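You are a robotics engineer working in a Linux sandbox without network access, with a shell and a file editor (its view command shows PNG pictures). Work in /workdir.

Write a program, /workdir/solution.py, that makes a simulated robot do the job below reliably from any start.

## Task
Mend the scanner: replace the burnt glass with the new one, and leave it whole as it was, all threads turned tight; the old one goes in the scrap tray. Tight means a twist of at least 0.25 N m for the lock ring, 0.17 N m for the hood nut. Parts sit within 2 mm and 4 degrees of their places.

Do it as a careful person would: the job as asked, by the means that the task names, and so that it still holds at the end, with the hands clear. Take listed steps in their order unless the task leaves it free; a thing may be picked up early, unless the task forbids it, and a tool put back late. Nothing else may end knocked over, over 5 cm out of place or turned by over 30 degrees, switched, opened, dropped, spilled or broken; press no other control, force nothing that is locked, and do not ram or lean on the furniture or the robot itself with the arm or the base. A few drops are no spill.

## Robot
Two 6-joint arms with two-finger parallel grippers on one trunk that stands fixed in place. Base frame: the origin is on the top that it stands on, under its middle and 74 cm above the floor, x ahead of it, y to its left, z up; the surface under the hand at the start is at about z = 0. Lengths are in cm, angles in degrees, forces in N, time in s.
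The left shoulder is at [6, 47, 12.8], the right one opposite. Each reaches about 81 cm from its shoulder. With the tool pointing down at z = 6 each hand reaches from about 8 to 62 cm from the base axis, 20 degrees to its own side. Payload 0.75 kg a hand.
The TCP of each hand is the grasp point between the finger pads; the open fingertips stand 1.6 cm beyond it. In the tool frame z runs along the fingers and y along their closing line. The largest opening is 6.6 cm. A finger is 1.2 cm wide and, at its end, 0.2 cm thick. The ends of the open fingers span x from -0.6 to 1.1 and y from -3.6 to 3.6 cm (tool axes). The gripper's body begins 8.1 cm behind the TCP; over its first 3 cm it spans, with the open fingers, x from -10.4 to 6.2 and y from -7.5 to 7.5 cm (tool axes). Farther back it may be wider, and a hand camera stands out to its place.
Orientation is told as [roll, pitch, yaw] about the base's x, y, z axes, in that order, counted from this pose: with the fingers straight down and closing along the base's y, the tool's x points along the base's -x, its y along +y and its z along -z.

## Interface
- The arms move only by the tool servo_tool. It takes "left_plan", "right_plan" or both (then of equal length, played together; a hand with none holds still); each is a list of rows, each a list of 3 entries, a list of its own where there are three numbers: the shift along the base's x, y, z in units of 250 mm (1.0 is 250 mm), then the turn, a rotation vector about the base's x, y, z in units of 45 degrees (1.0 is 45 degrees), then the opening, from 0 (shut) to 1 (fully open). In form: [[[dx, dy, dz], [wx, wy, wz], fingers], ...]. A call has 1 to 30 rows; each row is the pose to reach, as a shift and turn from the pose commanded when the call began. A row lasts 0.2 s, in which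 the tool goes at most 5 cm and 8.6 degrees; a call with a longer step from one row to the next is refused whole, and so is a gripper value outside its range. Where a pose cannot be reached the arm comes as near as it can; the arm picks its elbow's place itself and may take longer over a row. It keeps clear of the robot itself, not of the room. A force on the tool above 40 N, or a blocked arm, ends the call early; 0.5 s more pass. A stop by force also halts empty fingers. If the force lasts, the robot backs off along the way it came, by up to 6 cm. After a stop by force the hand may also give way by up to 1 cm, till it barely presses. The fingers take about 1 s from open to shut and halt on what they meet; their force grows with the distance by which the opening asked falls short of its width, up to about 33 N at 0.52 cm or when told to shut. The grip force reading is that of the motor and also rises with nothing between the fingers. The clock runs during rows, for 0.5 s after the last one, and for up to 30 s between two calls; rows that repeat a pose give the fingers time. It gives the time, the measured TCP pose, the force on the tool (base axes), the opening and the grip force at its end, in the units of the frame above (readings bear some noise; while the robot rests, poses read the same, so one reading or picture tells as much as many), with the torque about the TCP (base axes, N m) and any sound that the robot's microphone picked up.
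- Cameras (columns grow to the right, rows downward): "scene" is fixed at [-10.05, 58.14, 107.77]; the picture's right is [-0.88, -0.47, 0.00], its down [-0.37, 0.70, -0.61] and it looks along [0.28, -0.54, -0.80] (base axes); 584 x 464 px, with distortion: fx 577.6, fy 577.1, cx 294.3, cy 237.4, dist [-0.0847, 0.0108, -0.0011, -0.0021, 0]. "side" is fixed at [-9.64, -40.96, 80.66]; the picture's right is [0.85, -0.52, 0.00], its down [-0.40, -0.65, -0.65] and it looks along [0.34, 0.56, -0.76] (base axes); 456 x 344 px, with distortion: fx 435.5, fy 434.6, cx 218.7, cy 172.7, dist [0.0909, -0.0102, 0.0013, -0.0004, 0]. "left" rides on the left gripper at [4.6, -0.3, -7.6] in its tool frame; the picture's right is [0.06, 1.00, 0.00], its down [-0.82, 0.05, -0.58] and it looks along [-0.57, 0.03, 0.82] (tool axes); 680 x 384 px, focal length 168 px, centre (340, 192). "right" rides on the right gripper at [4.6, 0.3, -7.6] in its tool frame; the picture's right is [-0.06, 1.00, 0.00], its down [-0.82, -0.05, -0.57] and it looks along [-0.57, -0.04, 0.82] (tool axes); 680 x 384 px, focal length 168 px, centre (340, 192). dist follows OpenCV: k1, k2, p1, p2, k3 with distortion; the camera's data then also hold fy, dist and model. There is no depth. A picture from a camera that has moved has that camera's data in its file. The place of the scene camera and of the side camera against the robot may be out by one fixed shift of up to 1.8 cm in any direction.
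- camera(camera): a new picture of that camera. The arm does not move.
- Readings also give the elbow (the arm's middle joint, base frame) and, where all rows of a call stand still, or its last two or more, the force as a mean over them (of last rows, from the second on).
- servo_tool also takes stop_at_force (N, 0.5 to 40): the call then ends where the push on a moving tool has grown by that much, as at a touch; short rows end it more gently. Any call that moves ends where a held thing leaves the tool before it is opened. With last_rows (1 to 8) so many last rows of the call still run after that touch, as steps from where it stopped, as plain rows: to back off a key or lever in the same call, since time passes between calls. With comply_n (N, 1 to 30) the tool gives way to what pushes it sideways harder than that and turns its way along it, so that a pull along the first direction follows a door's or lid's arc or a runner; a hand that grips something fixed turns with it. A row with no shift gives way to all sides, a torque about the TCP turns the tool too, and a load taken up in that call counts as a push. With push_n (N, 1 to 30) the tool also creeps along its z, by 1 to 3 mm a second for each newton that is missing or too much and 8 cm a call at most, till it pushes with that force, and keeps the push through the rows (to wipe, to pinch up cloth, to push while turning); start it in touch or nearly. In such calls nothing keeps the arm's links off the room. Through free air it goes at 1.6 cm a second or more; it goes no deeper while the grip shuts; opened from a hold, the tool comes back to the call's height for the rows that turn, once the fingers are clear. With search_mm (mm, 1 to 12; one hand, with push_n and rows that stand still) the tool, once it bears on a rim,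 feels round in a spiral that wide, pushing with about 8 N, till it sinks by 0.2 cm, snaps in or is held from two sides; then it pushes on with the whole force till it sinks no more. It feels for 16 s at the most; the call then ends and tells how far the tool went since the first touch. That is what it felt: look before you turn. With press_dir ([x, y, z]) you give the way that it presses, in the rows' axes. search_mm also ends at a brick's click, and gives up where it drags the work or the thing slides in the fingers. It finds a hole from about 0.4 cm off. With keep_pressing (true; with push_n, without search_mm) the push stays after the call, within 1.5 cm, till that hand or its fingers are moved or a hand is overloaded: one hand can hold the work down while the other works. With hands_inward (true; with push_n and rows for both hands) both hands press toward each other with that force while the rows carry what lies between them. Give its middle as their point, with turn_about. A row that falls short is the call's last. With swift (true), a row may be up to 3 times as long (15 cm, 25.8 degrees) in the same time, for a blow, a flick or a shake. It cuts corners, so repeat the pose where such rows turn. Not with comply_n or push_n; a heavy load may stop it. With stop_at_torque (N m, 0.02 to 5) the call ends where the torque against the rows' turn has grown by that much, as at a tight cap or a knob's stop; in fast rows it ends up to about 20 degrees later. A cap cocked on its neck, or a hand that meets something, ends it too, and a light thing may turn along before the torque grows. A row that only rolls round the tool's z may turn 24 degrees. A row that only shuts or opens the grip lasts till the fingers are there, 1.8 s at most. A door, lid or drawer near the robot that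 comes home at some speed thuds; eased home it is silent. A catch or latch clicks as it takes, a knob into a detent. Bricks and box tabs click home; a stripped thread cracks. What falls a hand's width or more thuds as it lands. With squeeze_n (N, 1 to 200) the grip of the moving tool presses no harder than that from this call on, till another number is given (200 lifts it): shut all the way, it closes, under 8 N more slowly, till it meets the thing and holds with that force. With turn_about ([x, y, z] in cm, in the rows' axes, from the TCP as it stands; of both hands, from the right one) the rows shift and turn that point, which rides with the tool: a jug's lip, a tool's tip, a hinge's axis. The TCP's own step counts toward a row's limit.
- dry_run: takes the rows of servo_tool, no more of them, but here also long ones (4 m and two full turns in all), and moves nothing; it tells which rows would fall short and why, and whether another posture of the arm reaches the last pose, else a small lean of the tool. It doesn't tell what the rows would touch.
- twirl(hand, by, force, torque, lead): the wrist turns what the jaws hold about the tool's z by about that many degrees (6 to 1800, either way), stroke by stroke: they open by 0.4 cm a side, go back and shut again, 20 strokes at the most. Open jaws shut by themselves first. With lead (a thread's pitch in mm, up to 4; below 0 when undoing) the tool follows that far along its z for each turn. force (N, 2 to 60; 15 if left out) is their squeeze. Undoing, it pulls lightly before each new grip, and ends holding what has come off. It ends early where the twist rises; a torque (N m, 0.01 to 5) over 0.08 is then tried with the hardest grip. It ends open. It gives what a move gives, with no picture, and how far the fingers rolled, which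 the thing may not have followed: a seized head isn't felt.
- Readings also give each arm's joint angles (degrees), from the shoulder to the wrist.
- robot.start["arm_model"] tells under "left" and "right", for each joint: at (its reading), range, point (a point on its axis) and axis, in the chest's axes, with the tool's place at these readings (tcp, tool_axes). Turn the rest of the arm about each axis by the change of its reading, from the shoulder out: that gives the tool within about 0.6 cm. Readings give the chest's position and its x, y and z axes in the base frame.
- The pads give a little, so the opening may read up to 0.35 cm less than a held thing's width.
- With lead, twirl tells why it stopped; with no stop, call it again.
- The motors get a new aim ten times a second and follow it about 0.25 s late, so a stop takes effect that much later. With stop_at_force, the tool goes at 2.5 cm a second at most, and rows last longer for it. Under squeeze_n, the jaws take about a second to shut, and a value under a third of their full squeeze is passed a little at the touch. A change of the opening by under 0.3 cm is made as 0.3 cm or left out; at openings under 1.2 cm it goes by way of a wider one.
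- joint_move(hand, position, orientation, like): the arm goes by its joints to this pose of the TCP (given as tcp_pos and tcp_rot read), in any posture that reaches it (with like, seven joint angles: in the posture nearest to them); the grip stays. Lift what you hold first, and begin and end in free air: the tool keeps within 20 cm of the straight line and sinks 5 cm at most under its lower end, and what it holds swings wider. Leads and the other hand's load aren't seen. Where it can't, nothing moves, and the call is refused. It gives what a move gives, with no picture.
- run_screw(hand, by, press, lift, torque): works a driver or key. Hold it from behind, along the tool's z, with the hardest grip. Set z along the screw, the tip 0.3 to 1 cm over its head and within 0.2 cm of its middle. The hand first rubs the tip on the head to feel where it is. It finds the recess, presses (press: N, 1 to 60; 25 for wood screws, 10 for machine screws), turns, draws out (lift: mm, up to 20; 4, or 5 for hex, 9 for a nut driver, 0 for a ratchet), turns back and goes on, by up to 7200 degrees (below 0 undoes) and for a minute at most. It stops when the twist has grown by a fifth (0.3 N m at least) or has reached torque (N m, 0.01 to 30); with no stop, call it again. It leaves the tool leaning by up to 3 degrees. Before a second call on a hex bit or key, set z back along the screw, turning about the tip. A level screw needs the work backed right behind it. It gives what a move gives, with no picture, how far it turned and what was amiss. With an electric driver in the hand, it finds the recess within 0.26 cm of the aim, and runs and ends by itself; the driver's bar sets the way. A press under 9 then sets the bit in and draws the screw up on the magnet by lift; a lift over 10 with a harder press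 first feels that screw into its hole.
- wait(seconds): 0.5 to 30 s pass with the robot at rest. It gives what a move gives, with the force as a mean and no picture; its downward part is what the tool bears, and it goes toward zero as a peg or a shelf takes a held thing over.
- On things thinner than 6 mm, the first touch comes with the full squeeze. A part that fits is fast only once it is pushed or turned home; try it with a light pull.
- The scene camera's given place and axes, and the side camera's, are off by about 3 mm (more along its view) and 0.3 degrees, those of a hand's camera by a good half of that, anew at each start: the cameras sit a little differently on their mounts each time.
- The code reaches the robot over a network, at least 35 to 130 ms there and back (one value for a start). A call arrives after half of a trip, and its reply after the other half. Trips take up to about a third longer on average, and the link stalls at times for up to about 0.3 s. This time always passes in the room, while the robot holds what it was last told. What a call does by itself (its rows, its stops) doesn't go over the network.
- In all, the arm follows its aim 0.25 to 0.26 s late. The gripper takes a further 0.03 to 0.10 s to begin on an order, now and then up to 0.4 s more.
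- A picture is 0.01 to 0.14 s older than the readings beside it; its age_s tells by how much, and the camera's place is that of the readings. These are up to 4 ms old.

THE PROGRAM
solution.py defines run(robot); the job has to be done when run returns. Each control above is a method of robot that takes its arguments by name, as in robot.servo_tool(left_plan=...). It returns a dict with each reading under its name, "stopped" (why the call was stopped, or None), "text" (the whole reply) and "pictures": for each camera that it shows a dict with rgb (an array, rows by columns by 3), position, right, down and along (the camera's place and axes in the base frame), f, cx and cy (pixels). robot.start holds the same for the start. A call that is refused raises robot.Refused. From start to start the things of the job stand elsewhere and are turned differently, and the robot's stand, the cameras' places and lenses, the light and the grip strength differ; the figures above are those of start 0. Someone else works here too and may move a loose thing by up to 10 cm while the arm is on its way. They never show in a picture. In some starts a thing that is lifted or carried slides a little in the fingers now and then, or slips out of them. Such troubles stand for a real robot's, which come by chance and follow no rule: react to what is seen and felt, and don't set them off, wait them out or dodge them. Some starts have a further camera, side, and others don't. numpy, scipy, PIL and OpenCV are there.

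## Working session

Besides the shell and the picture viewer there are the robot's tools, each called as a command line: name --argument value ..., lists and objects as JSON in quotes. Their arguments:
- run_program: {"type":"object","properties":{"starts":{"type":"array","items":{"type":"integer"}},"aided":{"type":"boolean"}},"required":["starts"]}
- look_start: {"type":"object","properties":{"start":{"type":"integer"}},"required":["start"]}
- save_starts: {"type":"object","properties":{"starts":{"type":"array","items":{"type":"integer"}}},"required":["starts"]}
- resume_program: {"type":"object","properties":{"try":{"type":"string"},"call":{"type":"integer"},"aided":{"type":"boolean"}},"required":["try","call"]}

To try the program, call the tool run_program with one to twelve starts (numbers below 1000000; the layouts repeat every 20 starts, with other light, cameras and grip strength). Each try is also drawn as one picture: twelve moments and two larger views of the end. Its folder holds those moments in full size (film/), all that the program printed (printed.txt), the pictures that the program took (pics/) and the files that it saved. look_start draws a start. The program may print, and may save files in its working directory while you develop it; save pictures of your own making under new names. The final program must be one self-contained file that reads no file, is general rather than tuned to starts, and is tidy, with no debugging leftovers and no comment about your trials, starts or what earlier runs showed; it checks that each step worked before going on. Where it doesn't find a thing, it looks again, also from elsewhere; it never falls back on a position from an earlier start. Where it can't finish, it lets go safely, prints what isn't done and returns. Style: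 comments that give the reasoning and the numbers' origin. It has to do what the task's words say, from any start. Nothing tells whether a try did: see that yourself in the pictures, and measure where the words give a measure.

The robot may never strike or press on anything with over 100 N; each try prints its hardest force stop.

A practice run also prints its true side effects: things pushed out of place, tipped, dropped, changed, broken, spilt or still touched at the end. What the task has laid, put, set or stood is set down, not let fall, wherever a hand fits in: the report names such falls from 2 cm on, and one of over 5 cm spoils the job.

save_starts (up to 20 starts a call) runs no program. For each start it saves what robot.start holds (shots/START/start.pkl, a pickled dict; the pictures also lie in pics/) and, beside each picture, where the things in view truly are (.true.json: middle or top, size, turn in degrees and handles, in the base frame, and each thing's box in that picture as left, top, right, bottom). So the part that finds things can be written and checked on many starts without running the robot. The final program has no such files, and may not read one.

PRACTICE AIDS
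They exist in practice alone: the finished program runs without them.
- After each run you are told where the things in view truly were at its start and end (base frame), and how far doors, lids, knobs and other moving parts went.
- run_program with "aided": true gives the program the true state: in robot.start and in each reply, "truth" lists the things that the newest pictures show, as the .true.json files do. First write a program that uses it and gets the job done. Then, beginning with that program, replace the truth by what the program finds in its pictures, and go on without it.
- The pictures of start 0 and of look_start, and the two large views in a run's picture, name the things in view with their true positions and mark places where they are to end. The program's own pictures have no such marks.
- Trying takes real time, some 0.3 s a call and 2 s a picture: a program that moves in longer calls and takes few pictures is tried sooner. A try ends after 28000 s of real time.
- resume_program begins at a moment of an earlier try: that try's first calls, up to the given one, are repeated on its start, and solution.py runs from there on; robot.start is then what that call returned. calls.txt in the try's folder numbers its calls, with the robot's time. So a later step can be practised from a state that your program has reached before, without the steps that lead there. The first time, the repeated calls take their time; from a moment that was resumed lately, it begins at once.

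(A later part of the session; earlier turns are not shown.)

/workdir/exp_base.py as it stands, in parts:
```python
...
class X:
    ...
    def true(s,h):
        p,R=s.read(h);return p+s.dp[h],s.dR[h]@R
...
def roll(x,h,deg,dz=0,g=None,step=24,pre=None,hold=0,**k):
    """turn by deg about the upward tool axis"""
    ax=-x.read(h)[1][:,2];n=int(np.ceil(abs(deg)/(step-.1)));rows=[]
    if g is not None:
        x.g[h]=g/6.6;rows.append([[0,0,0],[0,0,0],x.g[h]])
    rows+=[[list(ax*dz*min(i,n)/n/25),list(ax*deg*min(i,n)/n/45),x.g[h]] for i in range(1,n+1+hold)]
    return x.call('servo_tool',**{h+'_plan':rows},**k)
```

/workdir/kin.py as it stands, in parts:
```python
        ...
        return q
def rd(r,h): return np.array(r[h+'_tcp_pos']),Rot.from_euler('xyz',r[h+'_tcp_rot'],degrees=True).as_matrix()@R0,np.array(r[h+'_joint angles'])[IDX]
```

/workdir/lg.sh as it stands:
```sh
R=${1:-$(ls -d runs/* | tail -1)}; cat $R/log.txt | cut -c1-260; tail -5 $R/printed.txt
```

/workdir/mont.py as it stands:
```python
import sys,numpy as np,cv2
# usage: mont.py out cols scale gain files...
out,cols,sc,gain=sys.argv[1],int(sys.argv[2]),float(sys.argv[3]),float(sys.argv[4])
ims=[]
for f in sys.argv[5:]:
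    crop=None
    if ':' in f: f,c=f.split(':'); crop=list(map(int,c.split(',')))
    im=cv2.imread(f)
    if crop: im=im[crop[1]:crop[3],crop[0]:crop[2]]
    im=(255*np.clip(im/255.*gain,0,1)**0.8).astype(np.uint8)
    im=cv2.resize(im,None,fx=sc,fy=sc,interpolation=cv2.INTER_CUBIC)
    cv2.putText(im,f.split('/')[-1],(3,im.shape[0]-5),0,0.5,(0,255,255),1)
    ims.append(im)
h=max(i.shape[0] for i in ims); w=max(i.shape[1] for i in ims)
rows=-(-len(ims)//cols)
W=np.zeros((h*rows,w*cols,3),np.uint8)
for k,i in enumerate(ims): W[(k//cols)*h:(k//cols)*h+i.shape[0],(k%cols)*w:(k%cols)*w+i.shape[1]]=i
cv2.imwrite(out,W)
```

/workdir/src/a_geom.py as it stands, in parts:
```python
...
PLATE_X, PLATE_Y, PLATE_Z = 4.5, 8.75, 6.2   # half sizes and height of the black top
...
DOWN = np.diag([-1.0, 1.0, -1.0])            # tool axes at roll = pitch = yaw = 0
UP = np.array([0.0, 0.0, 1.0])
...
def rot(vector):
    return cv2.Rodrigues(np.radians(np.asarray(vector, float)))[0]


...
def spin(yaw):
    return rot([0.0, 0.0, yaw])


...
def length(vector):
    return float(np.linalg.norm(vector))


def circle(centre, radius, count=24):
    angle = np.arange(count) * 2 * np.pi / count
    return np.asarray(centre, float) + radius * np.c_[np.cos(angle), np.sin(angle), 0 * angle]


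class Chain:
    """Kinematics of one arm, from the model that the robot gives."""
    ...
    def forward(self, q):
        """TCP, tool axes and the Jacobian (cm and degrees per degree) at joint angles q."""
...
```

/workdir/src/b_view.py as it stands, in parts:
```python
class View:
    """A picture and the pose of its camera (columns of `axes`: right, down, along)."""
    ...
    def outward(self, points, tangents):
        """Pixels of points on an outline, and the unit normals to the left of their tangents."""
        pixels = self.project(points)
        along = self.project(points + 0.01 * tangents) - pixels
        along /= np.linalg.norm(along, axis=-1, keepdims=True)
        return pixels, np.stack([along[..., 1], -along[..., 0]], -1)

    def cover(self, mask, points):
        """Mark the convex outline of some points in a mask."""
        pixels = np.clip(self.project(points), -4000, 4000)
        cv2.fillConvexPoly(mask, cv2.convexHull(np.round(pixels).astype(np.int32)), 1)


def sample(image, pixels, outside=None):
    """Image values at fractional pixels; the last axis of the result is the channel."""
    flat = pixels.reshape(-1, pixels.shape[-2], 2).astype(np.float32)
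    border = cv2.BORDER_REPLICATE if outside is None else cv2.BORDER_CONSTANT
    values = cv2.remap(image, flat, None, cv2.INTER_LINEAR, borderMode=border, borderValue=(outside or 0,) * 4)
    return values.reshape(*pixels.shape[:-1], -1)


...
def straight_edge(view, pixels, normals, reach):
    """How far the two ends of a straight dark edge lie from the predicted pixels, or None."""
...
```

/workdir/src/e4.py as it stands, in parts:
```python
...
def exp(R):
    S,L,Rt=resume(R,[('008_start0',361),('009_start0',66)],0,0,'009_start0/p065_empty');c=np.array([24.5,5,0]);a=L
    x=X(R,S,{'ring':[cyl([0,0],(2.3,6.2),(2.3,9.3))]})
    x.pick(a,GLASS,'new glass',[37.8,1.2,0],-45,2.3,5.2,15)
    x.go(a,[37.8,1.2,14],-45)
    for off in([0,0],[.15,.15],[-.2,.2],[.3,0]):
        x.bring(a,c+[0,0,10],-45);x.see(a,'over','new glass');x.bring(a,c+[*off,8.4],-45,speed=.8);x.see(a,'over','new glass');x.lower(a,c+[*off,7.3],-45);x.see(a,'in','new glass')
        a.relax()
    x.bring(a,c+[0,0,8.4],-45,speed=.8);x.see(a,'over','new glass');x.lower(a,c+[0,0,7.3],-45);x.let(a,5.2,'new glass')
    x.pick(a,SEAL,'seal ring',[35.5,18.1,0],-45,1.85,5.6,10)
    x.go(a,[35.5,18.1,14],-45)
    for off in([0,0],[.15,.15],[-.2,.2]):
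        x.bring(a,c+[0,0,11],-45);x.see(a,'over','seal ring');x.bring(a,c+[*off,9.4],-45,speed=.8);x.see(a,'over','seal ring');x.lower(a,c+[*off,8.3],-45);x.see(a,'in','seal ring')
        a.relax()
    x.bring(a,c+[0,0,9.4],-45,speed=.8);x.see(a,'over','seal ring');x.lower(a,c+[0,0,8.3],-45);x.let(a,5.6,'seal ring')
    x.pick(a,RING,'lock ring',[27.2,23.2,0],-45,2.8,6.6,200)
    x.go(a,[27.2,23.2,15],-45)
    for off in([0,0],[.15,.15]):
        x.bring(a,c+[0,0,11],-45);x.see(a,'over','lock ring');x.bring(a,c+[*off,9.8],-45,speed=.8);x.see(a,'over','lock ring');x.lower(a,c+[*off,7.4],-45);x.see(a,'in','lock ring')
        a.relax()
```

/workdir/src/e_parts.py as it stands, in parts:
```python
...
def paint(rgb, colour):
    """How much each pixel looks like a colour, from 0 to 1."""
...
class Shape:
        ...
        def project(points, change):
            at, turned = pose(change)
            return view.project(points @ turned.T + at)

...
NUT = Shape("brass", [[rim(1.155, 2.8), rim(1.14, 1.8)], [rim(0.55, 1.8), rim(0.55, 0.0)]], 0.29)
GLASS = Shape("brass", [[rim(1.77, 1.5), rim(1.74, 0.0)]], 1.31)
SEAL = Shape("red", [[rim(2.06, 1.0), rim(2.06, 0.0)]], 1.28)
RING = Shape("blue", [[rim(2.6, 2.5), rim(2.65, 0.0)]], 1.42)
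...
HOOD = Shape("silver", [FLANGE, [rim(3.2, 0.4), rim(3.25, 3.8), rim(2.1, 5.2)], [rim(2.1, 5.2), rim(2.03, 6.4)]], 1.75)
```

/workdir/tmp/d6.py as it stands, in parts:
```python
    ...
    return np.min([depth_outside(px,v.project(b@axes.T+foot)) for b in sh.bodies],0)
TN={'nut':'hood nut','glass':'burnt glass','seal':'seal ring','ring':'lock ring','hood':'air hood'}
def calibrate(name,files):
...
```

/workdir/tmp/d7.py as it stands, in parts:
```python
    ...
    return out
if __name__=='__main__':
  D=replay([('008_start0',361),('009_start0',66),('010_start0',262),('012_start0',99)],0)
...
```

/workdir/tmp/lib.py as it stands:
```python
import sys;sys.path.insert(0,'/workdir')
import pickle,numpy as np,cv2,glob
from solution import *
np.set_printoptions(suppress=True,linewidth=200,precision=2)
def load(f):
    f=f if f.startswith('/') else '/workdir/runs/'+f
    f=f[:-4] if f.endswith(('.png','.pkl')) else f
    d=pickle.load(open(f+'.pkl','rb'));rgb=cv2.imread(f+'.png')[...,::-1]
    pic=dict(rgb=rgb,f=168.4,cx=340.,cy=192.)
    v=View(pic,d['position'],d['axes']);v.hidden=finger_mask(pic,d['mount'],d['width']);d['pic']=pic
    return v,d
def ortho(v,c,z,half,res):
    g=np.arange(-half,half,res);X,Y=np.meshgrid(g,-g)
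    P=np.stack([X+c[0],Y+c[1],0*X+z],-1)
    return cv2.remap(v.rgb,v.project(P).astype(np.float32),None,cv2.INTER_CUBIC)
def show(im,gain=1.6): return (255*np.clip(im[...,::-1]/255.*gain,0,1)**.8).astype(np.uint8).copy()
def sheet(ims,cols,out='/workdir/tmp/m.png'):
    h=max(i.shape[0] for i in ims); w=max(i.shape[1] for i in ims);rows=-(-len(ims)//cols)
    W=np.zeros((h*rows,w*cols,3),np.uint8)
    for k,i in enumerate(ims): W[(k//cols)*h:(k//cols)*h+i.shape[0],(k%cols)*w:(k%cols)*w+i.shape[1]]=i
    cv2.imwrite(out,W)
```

```bash
cd /workdir && sh lg.sh | cut -c1-200
```

```text
7 see ring 4 []
11 see ring 4 []
21 turn 40.65 gap -0.66 tw 0.21 [ 0.8 -2.2  0.5] 5.25
22 turn 35.31 gap -0.32 tw 0.3 [-1.2 -1.8  0.3] 5.25
23 see t 0 [('lock ring', [24.5, 5.0, 8.3], 161.0, 0)]
24 turn 30.89 gap -0.9 tw 0.41 [ 0.  -0.8  0.3] 5.25
25 turn 25.63 gap -0.65 tw 0.49 [-1.  -1.3 -1. ] 5.25
26 turn 21.3 gap -1.31 tw 0.65 [ 1.2 -2.8  0.1] 5.25
26 stroke l [24.56  5.    9.94] [ -0.6  -0.1 -42.3] F [ 1.2 -2.8  0.1] T 0.65 w 5.25 t 928.4
27 see t 0 [('lock ring', [24.5, 5.0, 8.3], 148.0, 0)]
28 eased l [24.56  4.99  9.94] [ -0.6  -0.2 -42.8] F [-0.1 -1.  -0.3] T -0.04 w 5.25 t 929.2
30 see t 0 [('lock ring', [24.5, 5.0, 8.3], 148.0, 0)]
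38 see pick 0 [('air hood', [18.1, 30.1, 3.2], -90.0, 0)]
38   fit [18.33 30.22 -0.34] 0.97
40 see pick 0 [('air hood', [18.1, 30.1, 3.2], -90.0, 0)]
40   fit [18.32 30.21 -0.37] 0.97
42 at l [18.3  30.23  6.55] [  0.1   0.  -44.7] F [ 0.6 -0.3 -0.9] T 0.04 w 6.0 t 944.1
43 grip l [18.27 30.21  6.55] [  0.1   0.  -44.8] F [-0.1 -1.8  0.3] T 0.04 w 4.0 t 945.4
45 see lift 0 held [-0.01 -0.02  6.9 ] 0.97 mid [18.32 30.19  5.83] [-0.4  -0.36 -0.27] [('air hood', [18.1, 30.0, 6.2], -90.0, 0)]
50 see over 3 held [ 0.   -0.03  6.85] 0.94 mid [24.44  5.02 14.22] [-0.02  0.75 -0.04] [('air hood', [24.4, 5.0, 14.3], -90.0, 1)]
54 see over 4 held [-0.   -0.03  6.8 ] 0.96 mid [24.47  4.97 11.04] [-0.35 -0.14 -0.07] [('air hood', [24.5, 5.0, 11.1], -90.0, 0)]
55    low [24.47  5.    7.54] [-0.2 -0.2  1.1] -0.0
56    low [24.43  5.02  7.18] [-0.3 -1.7  0.5] -0.06
57    low [24.45  5.07  6.93] [ 0.1 -0.7  0.2] -0.01
58    low [24.44  5.05  6.64] [-0.3  0.   0.3] -0.0
59    low [24.47  4.99  6.42] [-0.3 -0.5  0.8] 0.08
60    low [24.47  4.98  6.25] [ 0.1 -0.3  3.9] 0.2
61    low [24.49  4.92  6.21] [-0.4  1.9  7. ] 0.46
62 see in 3 held [-0.02 -0.02  6.82] 0.94 mid [24.52  4.92  9.37] [-0.18 -0.23  0.05] [('air hood', [24.5, 4.9, 9.4], -90.0, 0)]
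66 see let 4 [('air hood', [24.5, 4.9, 9.4], -90.0, 0)]
73 see pick 0 [('hood nut', [14.4, 14.1, 1.4], 159.0, 0), ('hood nut', [14.4, -4.4, 1.4], 155.0, 0)]
73   fit [14.41 14.37 -0.04] 0.77
77 see pick 0 [('hood nut', [14.4, 14.1, 1.4], 159.0, 0), ('hood nut', [14.4, -4.4, 1.4], 155.0, 0)]
77   fit [14.4  14.41 -0.06] 0.72
79 at l [14.42 14.45  3.25] [  0.1  -0.  -45. ] F [ 0.1  0.8 -0.4] T -0.04 w 3.81 t 980.7
80 grip l [14.4  14.4   3.27] [ -0.   -0.2 -44.9] F [ 0.1 -1.9 -0.2] T 0.02 w 2.26 t 982.1
82 see lift 0 held [ 0.01 -0.    3.36] 0.65 mid [14.39 14.53  4.34] [0.1  0.11 0.02] [('hood nut', [14.4, 14.3, 4.5], 159.0, 0), ('hood nut', [14.4, -4.4, 1.4], 155.0, 0)]
86 see over 3 held [0.02 0.   3.3 ] 0.94 mid [24.48 11.94 10.82] [0.2  0.13 0.68] [('hood nut', [24.5, 11.9, 11.0], 159.0, 1), ('hood nut', [14.4, -4.4, 1.4], 155.0, 0)]
90 see over 2 held [0.03 0.   3.36] 0.82 mid [24.53 12.29  9.32] [ -0.56   0.35 144.52] [('hood nut', [24.5, 12.1, 9.7], -57.0, 0), ('hood nut', [14.4, -4.4, 1.4], 155.0, 0)]
95    low [24.6  11.88  7.71] [0.5 0.3 1.2] 0.14
96    low [24.57 11.92  7.36] [ 0.5 -0.8  0.7] 0.1
97    low [24.56 11.92  7.18] [ 0.6 -0.1  5.2] 0.22
98    low [24.56 11.91  7.18] [-0.2  1.2 11.1] 0.52
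99 see in 1 held [-0.03  0.01  3.4 ] 0.83 mid [24.56 12.11  8.55] [-1.0000e-02 -1.0200e+00  1.4479e+02] [('hood nut', [24.6, 11.7, 8.9], -57.0, 1), ('hood nut', [14.4, -4.4, 1.4], 155.0, 0)]
100 turn l [24.41 11.81 10.57] [ 0.2 -0.2 26.1] F [-0.3 -2.4 10.7] T 0.1 w 2.26 t 1005.4
101 see t 0 held [-0.02 -0.02  3.32] 0.63 mid [24.43 11.81  8.65] [ 0.17 -0.33 70.99] [('hood nut', [24.5, 11.5, 8.9], -131.0, 1), ('hood nut', [14.4, -4.4, 1.4], 155.0, 0)]
102   pull l [24.24 12.25 10.56] [ 1.5 -0.4 25.6] F [-0.9  1.3 -1.1] T 0.05 w 2.26 t 1006.4
104 turn l [24.36 11.83 10.55] [  0.2   0.2 -49.2] F [0.1 0.7 7.3] T 0.08 w 2.26 t 1008.6
105 see t 0 held [0.   0.01 3.29] 0.78 mid [24.36 11.85  8.66] [ 0.25 -0.23 -4.3 ] [('hood nut', [24.4, 11.4, 8.9], 154.0, 1), ('hood nut', [14.4, -4.4, 1.4], 155.0, 0)]
106   pull l [24.12 12.29 10.58] [  0.6   1.6 -49.5] F [-2.1  2.9 -2.2] T 0.05 w 2.26 t 1009.6
108 turn l [24.31 11.88 10.56] [  -0.2    0.3 -124. ] F [-0.9  0.   6.9] T 0.07 w 2.26 t 1011.7
109 see t 0 held [0.07 0.01 3.31] 0.8 mid [24.33 11.91  8.65] [  2.12   0.38 -79.1 ] [('hood nut', [24.3, 11.5, 8.9], 79.0, 1), ('hood nut', [14.4, -4.4, 1.4], 155.0, 0)]
110   pull l [24.15 12.34 10.58] [  -1.4    1.1 -124.5] F [-0.4  1.9 -0.7] T 0.05 w 2.26 t 1012.8
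112 turn l [24.3  11.95 10.56] [ -0.6  -0.3 160.8] F [-1.6  2.9  7.4] T 0.05 w 2.26 t 1014.8
113 see t 0 held [-0.01  0.01  3.31] 0.77 mid [24.28 11.97  8.65] [   0.36    0.73 -154.31] [('hood nut', [24.3, 11.6, 8.9], 4.0, 0), ('hood nut', [14.4, -4.4, 1.4], 155.0, 0)]
114   pull l [24.11 12.28 10.6 ] [ -1.5  -1.2 160.3] F [-1.3  2.2 -0.9] T 0.06 w 2.26 t 1015.9
```

```bash
cd /workdir/tmp && cat >> lib.py <<'E'
def cyl(c,*rs): return np.vstack([circle([c[0],c[1],z],r) for r,z in rs])
def overlay(v,c,crop=(190,20,490,300),sc=2,solids=()):
    x0,y0,x1,y1=crop;im=cv2.resize(show(v.rgb[y0:y1,x0:x1]),None,fx=sc,fy=sc,interpolation=cv2.INTER_CUBIC)
    C=np.array([[-1,-1,1],[1,-1,1],[1,1,1],[-1,1,1]])*[PLATE_X,PLATE_Y,PLATE_Z]+[c[0],c[1],0]
    P=np.vstack([a+np.linspace(0,1,40)[:,None]*(b-a) for a,b in zip(C,np.roll(C,-1,0))]+[[[c[0],c[1]+y,z] for y in(-7,7) for z in(6.6,7.6)]])
    for p in v.project(P): cv2.circle(im,tuple(np.round(((p-[x0,y0]+.5)*sc-.5)*16).clip(-1e5,1e5).astype(int).tolist()),12,(255,0,255),-1,cv2.LINE_AA,4)
    return im
E
cat > d3.py <<'E'
from lib import *
ims=[]
for f in('p086_over','p090_over','p099_in','p101_t','p105_t','p113_t'):
    v,d=load('013_start0/'+f);ims.append(overlay(v,(24.5,5),(210,30,470,290)));print(d['state'][:9])
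sheet(ims,3)
E
python3 d3.py
```

```text
[24.5   5.01 -0.01  0.86 -0.41  1.06  0.   -2.6   2.94]
[24.5   5.01 -0.01  0.92 -0.23  1.08 -0.46 -2.02  2.77]
[24.5   5.01 -0.01  0.92 -0.18  1.   -0.68 -1.57  2.83]
[24.5   5.01 -0.01  0.92 -0.18  1.   -0.68 -1.57  2.83]
[24.5   5.01 -0.01  0.92 -0.18  1.   -0.68 -1.57  2.83]
[24.5   5.01 -0.01  0.92 -0.18  1.   -0.68 -1.57  2.83]
```

View /workdir/tmp/m.png

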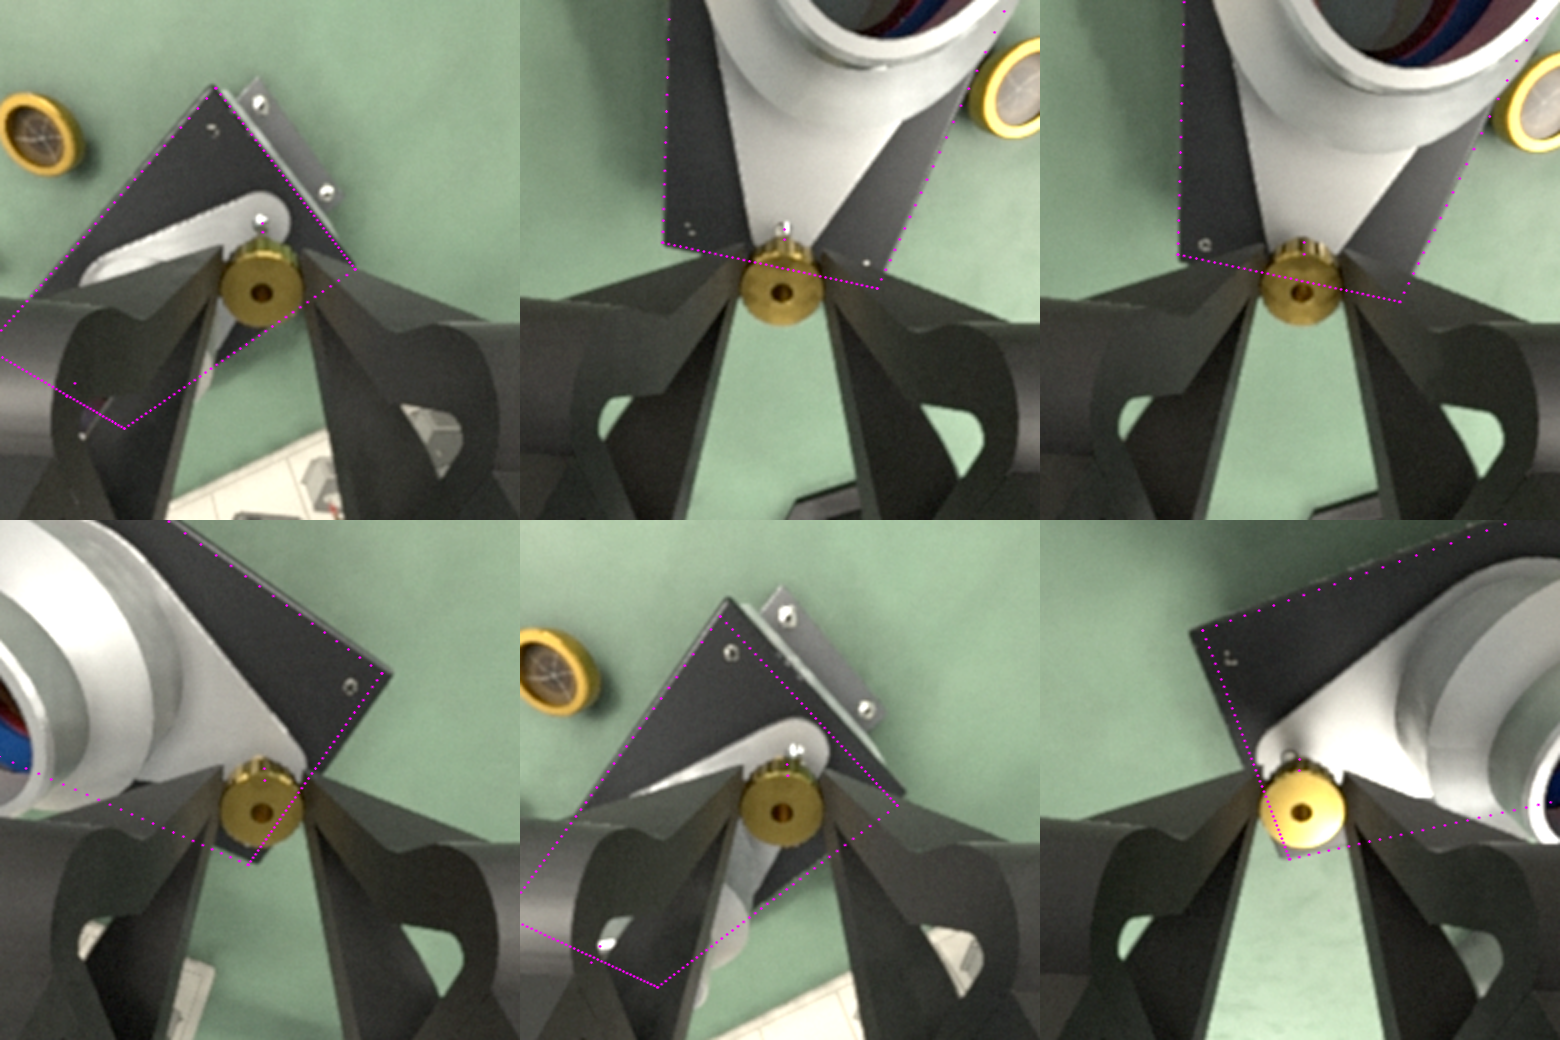

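```bash
cd /workdir/tmp && cat > ba.py <<'E'
from lib import *
from scipy.optimize import least_squares
SH={'hood nut':NUT,'new glass':GLASS,'burnt glass':GLASS,'seal ring':SEAL,'lock ring':RING,'air hood':HOOD}
def prep(f,c):
    v,d=load(f);ch=Chain.__new__(Chain);ch.__dict__=d['chain']
    for t in d['truth'] or []:
        if t['name'] in SH and t['centre'][2]>6:
            sh=SH[t['name']];ax=spin(t['yaw']+90) if sh is HOOD else np.eye(3)
            for b in sh.bodies: v.cover(v.hidden,(b*[1.08,1.03,1])@ax.T+t['centre']-[0,0,sh.height/2])
    v.cover(v.hidden,cyl(c,(2.3,6.2),(2.3,7.8)))
    return dict(v=v,d=d,ch=ch,f=f,c=np.array([*c,0.]))
def aim(o,off,mp,mr):
    p,A,_=o['ch'].forward(o['d']['q']+off);m=o['d']['mount'];o['v'].position=p+A@(m[0]+mp)-o['c'];o['v'].axes=A@rot(mr)@m[1]
def measure(o,reach):
    v=o['v'];hid=cv2.dilate(v.hidden,np.ones((7,7),np.uint8)).astype(np.float32);hid[:4]=hid[-4:]=hid[:,:4]=hid[:,-4:]=1
    C=np.array([[-1,-1,1],[1,-1,1],[1,1,1],[-1,1,1]])*[PLATE_X,PLATE_Y,PLATE_Z];out=[]
    for k,(a,b) in enumerate(zip(C,np.roll(C,-1,0))):
        t=(b-a)/length(b-a);P=a+np.arange(.3,length(b-a)-.29,.2)[:,None]*t;n3=np.cross(t,UP);beyond=(v.position-a)@n3
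        ang=np.degrees(np.arctan2(beyond,v.position[2]-6.2));Q=P-(beyond>0)*.6*UP
        ok=sample(hid,v.project(Q))[:,0]==0
        if ok.sum()<8: continue
        px,n=v.outward(Q[ok],-t);e=straight_edge(v,px,n,reach)
        if e is None: continue
        for end,of in zip((0,-1),e[0]): out.append((P[ok][end],n3,px[end]+of*n[end],n[end],ang,e[1],k))
    return out
def solve(O,model,p0,sp,sd=np.array([.1,.1,.1,.15,.15,.2]),its=3):
    groups=sorted({o['g'] for o in O});G=len(groups);n=len(p0)
    x=np.r_[p0,np.zeros(12*G),np.zeros(6*len(O))]
    for gi,g in enumerate(groups): x[n+12*gi:n+12*gi+6]=np.median([o['d']['state'][3:9] if o['d']['hand']=='left' else o['d']['state'][9:15] for o in O if o['g']==g],0)
    def one(i,x):
        o=O[i];g=x[n+12*groups.index(o['g']):][:12];dl=x[n+12*G+6*i:][:6];aim(o,g[:6]+dl,g[6:9],g[9:12])
        if not o.get('m'): return np.zeros(0)
        P,n3,tg,nn,ang,w,k=map(np.array,zip(*o['m']));X,b,s=model(x[:n],P,n3,ang,k)
        return (((tg-o['v'].project(X))*nn).sum(1)-b)
    for it in range(its):
        for i,o in enumerate(O): o['m']=None;one(i,x);o['m']=measure(o,[5,3,2][it])
        for _ in range(4):
            H=np.zeros((len(x),)*2);gq=np.zeros(len(x));sig=np.r_[sp,np.tile([1,1,1,3,3,3,.03,.03,.03,.2,.2,.2],G),np.tile(sd,len(O))]
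            H+=np.diag(sig**-2.);gq-=(x-np.r_[p0,np.zeros(len(x)-n)])/sig**2
            for i,o in enumerate(O):
                r=one(i,x)
                if not len(r): continue
                idx=list(range(n))+list(range(n+12*groups.index(o['g']),n+12*groups.index(o['g'])+12))+list(range(n+12*G+6*i,n+12*G+6*i+6))
                J=[]
                for k in idx: y=x.copy();y[k]+=1e-3;J.append((one(i,y)-r)/1e-3)
                J=np.array(J).T;w=1/(.3**2+.64/np.array([m[5] for m in o['m']]))/(1+(r/.7)**2)
                H[np.ix_(idx,idx)]+=J.T@(J*w[:,None]);gq[idx]-=J.T@(r*w)
            x=x+np.linalg.solve(H,gq)
    rows=[]
    for i,o in enumerate(O):
        for r,m in zip(one(i,x),o['m'] or []): rows.append((m[4],r,m[6],m[5],i))
    return x[:n],x[n:n+12*G].reshape(G,12),x[n+12*G:].reshape(-1,6),np.array(rows)
def model(p,P,n3,ang,k):
    X=P+n3*np.where(k%2,p[0],p[1])[:,None]-(ang>0)[:,None]*p[2]*UP
    return X,np.where(ang>0,p[4],p[3]),0
def plot(rows):
    im=np.full((400,1000,3),255,np.uint8);cv2.line(im,(0,200),(1000,200),(0,0,0))
    for a in range(-60,60,10): cv2.putText(im,str(a),(int(600+a*9),395),0,.4,(0,0,0))
    for y in(-1,1): cv2.line(im,(0,200+y*80),(1000,200+y*80),(200,200,200))
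    for a,r,k,w,i in rows: cv2.circle(im,(int(600+a*9),int(200-r*80)),2,[(255,0,0),(0,160,0),(0,200,255),(0,0,255)][int(k)],-1)
    cv2.imwrite('m.png',im)
if __name__=='__main__':
    O=[]
    for f in sorted(glob.glob('../runs/00[89]_start0/p*.pkl')+glob.glob('../runs/01[03]_start0/p*.pkl')):
        o=prep(f[8:],(24.5,5));p=o['ch'].forward(o['d']['q'])[0]
        if abs(p[0]-24.5)<6 and abs(p[1]-5)<9: o['g']=o['d']['hand'];O.append(o)
    O=O[::1];print(len(O))
    p,g,dl,rows=solve(O,model,np.array([0,0,.6,0,0]),np.array([.1,.1,.5,1,1]))
    print(p.round(3));print(g);print(dl.std(0),rows[:,1].std());plot(rows)
E
time python3 ba.py
```

```text
102
[0.03 0.02 0.97 0.19 0.23]
[[ 1.03 -0.46  0.99 -0.46 -2.32  2.38  0.01  0.    0.01  0.01 -0.19 -0.02]
 [-0.05  0.07 -0.49  0.36  0.65 -0.29 -0.01  0.01  0.   -0.02 -0.   -0.03]]
[0.02 0.03 0.02 0.05 0.04 0.07] 0.2817669938294161
real	0m8.731s
user	0m7.607s
sys	0m0.780s
```

View /workdir/tmp/m.png

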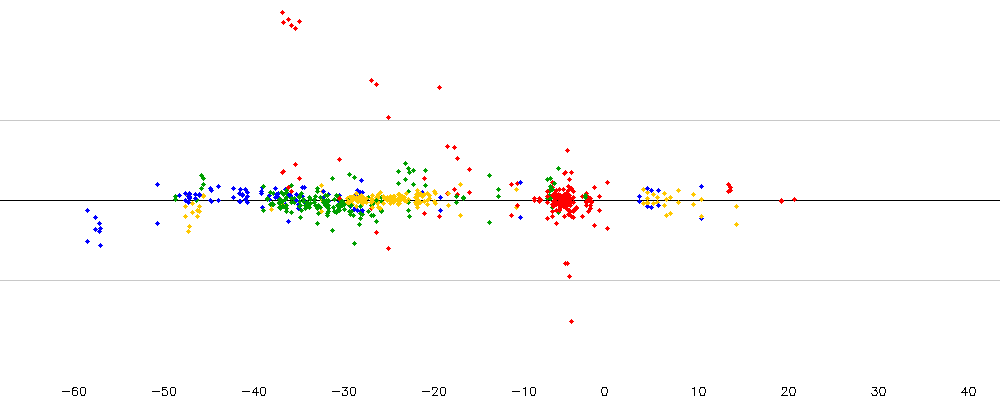

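```bash
cd /workdir/tmp && cat > d11.py <<'E'
from lib import *
import json
T={}
for k in range(20):
    t={}
    for f in glob.glob(f'../shots/{k}/**/*.true.json',recursive=True):
        j=json.load(open(f));j=j if isinstance(j,list) else j.get('things',j)
        for o in j:
            if 'centre' in o: t[o['name']]=o
    T[k]=t;s=pickle.load(open(f'../shots/{k}/start.pkl','rb'))
    g=lambda n:(*t[n]['centre'][:2],t[n]['yaw']) if n in t else None
    print(k,'scan',g('air hood'),'glass',g('new glass')[:2],'tray',g('scrap tray'),'leaf',g('leaflet'),'L',np.round(s['left_tcp_pos']).tolist(),'R',np.round(s['right_tcp_pos']).tolist(),'cam',s['pictures']['scene']['position'].round().tolist())
pickle.dump(T,open('T.pkl','wb'))
print(s['arm_model']['left']['range'],s['arm_model']['left']['point'])
E
python3 d11.py; cd ..; ls runs/008_start0/film; python3 mont.py tmp/m.png 3 1 2.2 $(ls runs/008_start0/film/* | sed -n '2p;7p;12p') $(for k in 16 17 3; do ls shots/$k/pics/*side.png; done)
```

```text
0 scan (24.5, 5.0, -90.0) glass (37.8, 1.2) tray (23.7, -16.5, -131.0) leaf (54.2, -3.1, -93.0) L [33.0, 13.0, 27.0] R [33.0, -13.0, 27.0] cam [-10.0, 58.0, 108.0]
1 scan (19.5, -5.0, -90.0) glass (18.7, 15.1) tray (37.2, -36.4, -76.0) leaf (43.5, 3.4, -103.0) L [28.0, 6.0, 27.0] R [33.0, -26.0, 28.0] cam [-0.0, -10.0, 108.0]
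2 scan (14.5, 5.0, -90.0) glass (17.2, 23.1) tray (13.8, -20.8, -100.0) leaf (37.5, 8.1, -108.0) L [32.0, 27.0, 27.0] R [28.0, -4.0, 27.0] cam [-5.0, 9.0, 99.0]
3 scan (24.5, 10.0, -90.0) glass (18.3, 28.1) tray (24.0, -22.3, -67.0) leaf (50.9, 16.4, -96.0) L [35.0, 37.0, 28.0] R [29.0, -3.0, 27.0] cam [-19.0, 17.0, 134.0]
4 scan (24.5, 0.0, -90.0) glass (31.6, 24.2) tray (44.7, -24.7, -120.0) leaf (49.4, 9.5, -100.0) L [27.0, 11.0, 31.0] R [33.0, -14.0, 27.0] cam [-6.0, -10.0, 140.0]
5 scan (14.5, 0.0, -90.0) glass (11.0, 13.7) tray (35.0, -25.0, -86.0) leaf (38.9, 16.8, -101.0) L [28.0, 7.0, 27.0] R [31.0, -16.0, 27.0] cam [1.0, 3.0, 110.0]
6 scan (29.5, 10.0, -90.0) glass (11.7, 22.7) tray (31.3, -20.1, -111.0) leaf (53.4, 23.9, -71.0) L [32.0, 27.0, 27.0] R [30.0, -47.0, 32.0] cam [7.0, 47.0, 96.0]
7 scan (29.5, 5.0, -90.0) glass (20.5, 9.0) tray (29.6, -16.6, -148.0) leaf (54.4, 18.2, -91.0) L [30.0, 19.0, 27.0] R [33.0, -12.0, 27.0] cam [3.0, 3.0, 104.0]
8 scan (19.5, 0.0, -90.0) glass (21.2, 16.2) tray (19.9, -31.1, -78.0) leaf (45.0, 1.1, -81.0) L [33.0, 13.0, 27.0] R [31.0, -18.0, 27.0] cam [-12.0, -15.0, 95.0]
9 scan (14.5, 5.0, -90.0) glass (13.0, 32.7) tray (25.9, -21.2, -92.0) leaf (43.0, 20.2, -87.0) L [40.0, 39.0, 27.0] R [30.0, -47.0, 32.0] cam [-10.0, -14.0, 112.0]
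10 scan (14.5, 10.0, -90.0) glass (0.9, 19.3) tray (29.4, -18.3, -104.0) leaf (39.5, 13.8, -94.0) L [28.0, 31.0, 36.0] R [30.0, -47.0, 32.0] cam [-32.0, -5.0, 141.0]
11 scan (14.5, 10.0, -90.0) glass (14.8, 26.6) tray (29.9, -21.3, -110.0) leaf (38.7, 15.7, -101.0) L [33.0, 41.0, 33.0] R [30.0, -47.0, 32.0] cam [3.0, -10.0, 113.0]
12 scan (14.5, 10.0, -90.0) glass (23.7, 34.9) tray (31.3, -21.8, -77.0) leaf (43.6, 24.8, -91.0) L [30.0, 42.0, 32.0] R [30.0, -47.0, 32.0] cam [-26.0, 68.0, 121.0]
13 scan (24.5, 5.0, -90.0) glass (31.8, 33.8) tray None leaf (46.8, 18.8, -89.0) L [37.0, 36.0, 27.0] R [30.0, -47.0, 32.0] cam [7.0, -15.0, 109.0]
14 scan (34.5, 0.0, -90.0) glass (27.0, 27.0) tray (47.3, -32.2, -80.0) leaf (60.5, 7.3, -96.0) L [32.0, 14.0, 27.0] R [27.0, -10.0, 31.0] cam [6.0, 7.0, 109.0]
15 scan (24.5, 0.0, -90.0) glass (13.9, 1.8) tray (27.9, -19.0, -93.0) leaf (55.1, 4.2, -91.0) L [27.0, 9.0, 30.0] R [32.0, -15.0, 27.0] cam [-12.0, 33.0, 130.0]
16 scan (19.5, 10.0, -90.0) glass (4.0, 12.8) tray None leaf (43.7, 20.5, -73.0) L [40.0, 45.0, 27.0] R [30.0, -47.0, 32.0] cam [-23.0, 4.0, 114.0]
17 scan (24.5, 10.0, -90.0) glass (11.1, 15.4) tray (19.9, -22.5, -70.0) leaf (52.5, 17.5, -84.0) L [29.0, 20.0, 27.0] R [30.0, -47.0, 32.0] cam [-2.0, 44.0, 96.0]
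18 scan (29.5, 0.0, -90.0) glass (21.2, 30.0) tray (28.7, -33.8, -117.0) leaf (47.1, 4.0, -81.0) L [33.0, 14.0, 27.0] R [27.0, -9.0, 27.0] cam [4.0, -12.0, 109.0]
19 scan (14.5, 5.0, -90.0) glass (9.5, 19.6) tray (14.1, -21.4, -95.0) leaf (39.4, 7.0, -91.0) L [35.0, 29.0, 27.0] R [28.0, -5.0, 27.0] cam [-13.0, 5.0, 100.0]
[[-175.0, 175.0], [-104.0, 70.0], [0.0, 0.0], [2.0, 178.0], [-175.0, 175.0], [-105.0, 126.0], [-175.0, 175.0]] [[6.0, 47.0, -4.8], [6.0, 47.0, 0.0], [6.0, 47.0, 0.0], [10.38, 44.33, 30.16], [27.26, 34.03, 33.15], [35.7, 28.88, 34.65], [35.53, 29.0, 24.18]]
00_0s.png
01_23s.png
02_48s.png
03_79s.png
04_104s.png
05_133s.png
06_168s.png
07_210s.png
08_266s.png
09_347s.png
10_433s.png
11_513s.png
```

View /workdir/tmp/m.png

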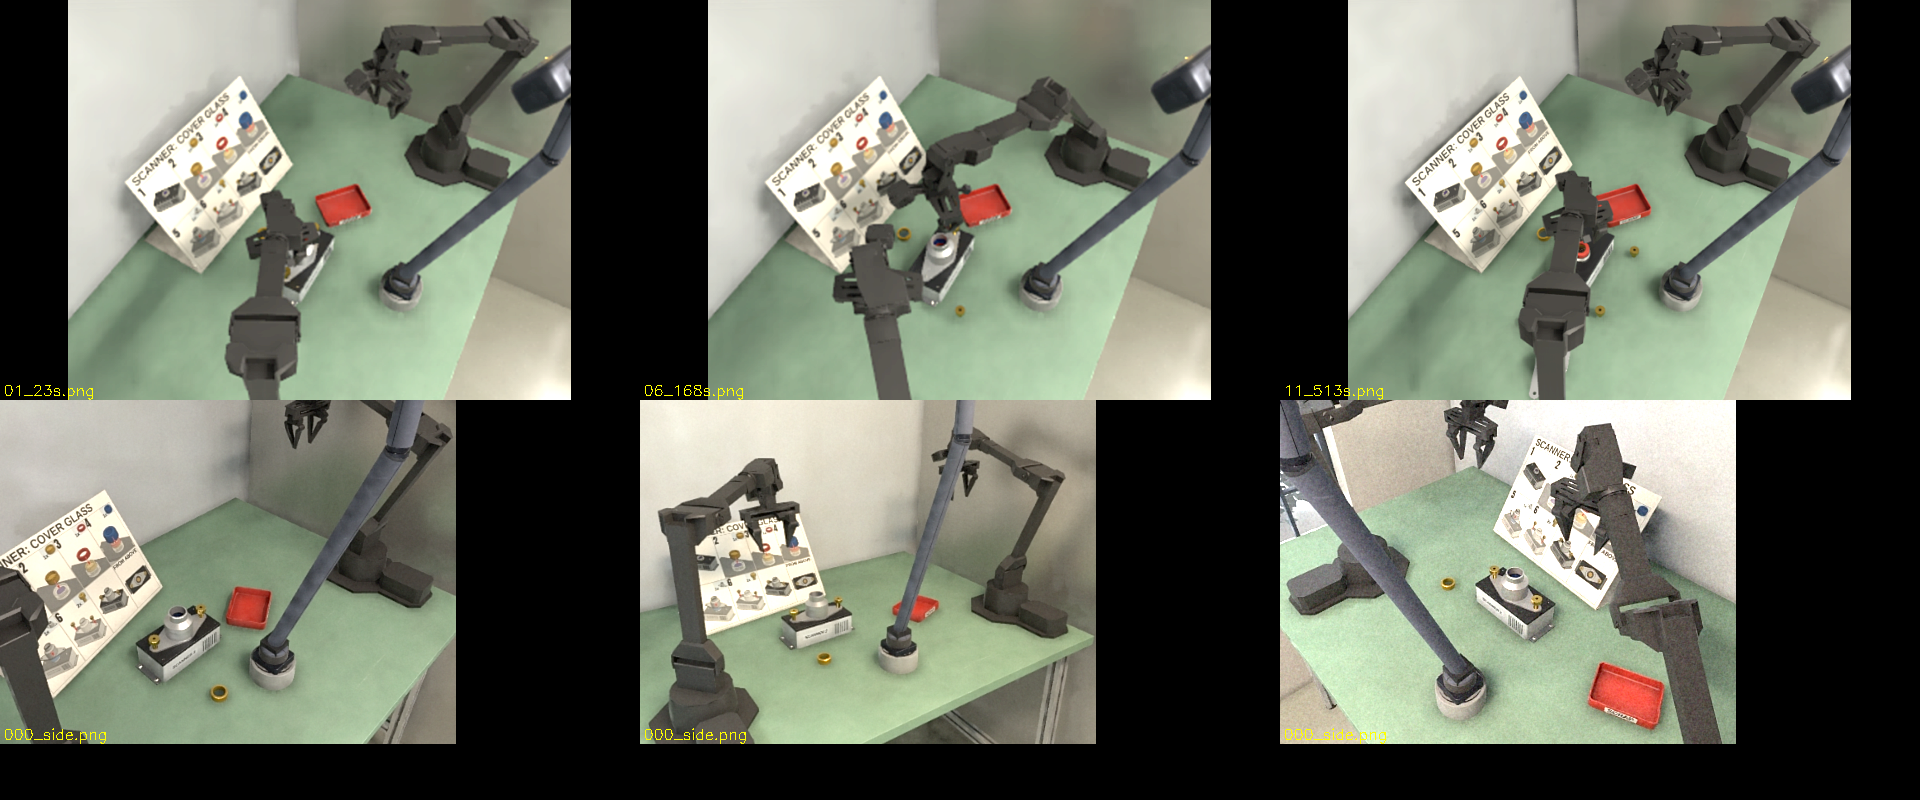

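```bash
cd /workdir/tmp && cat > d12.py <<'E'
from lib import *
xs,ys,zs=np.arange(-18,14,.5),np.arange(-14,14,.5),np.arange(-26,4,.5)
G=np.stack(np.meshgrid(xs,ys,zs,indexing='ij'),-1);num=np.zeros(G.shape[:3]);den=num.copy()
M=np.stack(np.meshgrid(np.arange(-25,12,.5),np.arange(-10,10,.5),np.arange(0,60,.5),indexing='ij'),-1);mn=np.zeros(M.shape[:3]);md=mn.copy()
for k in range(20):
    s=pickle.load(open(f'../shots/{k}/start.pkl','rb'))
    for cam in('scene','side'):
        v=View(s['pictures'][cam]);val=v.rgb.max(2);light=np.median(val[paint(v.rgb,'table')>.9]);dark=np.maximum(val<.72*light,0).astype(np.float32)*(paint(v.rgb,'table')<.5)
        dark=dark.astype(np.float32)
        for h in('left','right'):
            A=Rotation.from_euler('xyz',s[h+'_tcp_rot'],degrees=True).as_matrix()@DOWN;P=G@A.T+s[h+'_tcp_pos'];px=v.project(P)
            ok=(px>0).all(-1)&(px<v.rgb.shape[1::-1]).all(-1);num+=sample(dark,px)[...,0]*ok;den+=ok
        px=v.project(M);ok=(px>0).all(-1)&(px<v.rgb.shape[1::-1]).all(-1);mn+=sample(((paint(v.rgb,'table')<.5)&(val<1.1*light)).astype(np.float32),px)[...,0]*ok;md+=ok
occ=num/(den+1);mo=mn/(md+1)
def im(a,x0,y0):
    i=cv2.applyColorMap(cv2.resize((np.clip((a-.5)*2,0,1)*255).astype(np.uint8),None,fx=6,fy=6,interpolation=cv2.INTER_NEAREST),cv2.COLORMAP_JET)
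    for t in range(-30,61,5):
        u=int((t-x0)*12);cv2.line(i,(u,0),(u,2000),(255,255,255) if t==0 else (90,90,90));cv2.putText(i,str(t),(u,12),0,.4,(255,255,255))
        u=int((t-y0)*12);cv2.line(i,(0,u),(2000,u),(255,255,255) if t==0 else (90,90,90));cv2.putText(i,str(t),(0,u),0,.4,(255,255,255))
    return i
sheet([im(occ.max(1).T,-18,-26),im(occ.max(0).T,-14,-26),im(occ[:,:,20:38].max(2).T,-18,-14),im(mo.max(1).T[:66],-25,0)],4)
E
python3 d12.py
```

```text
(no output)
```

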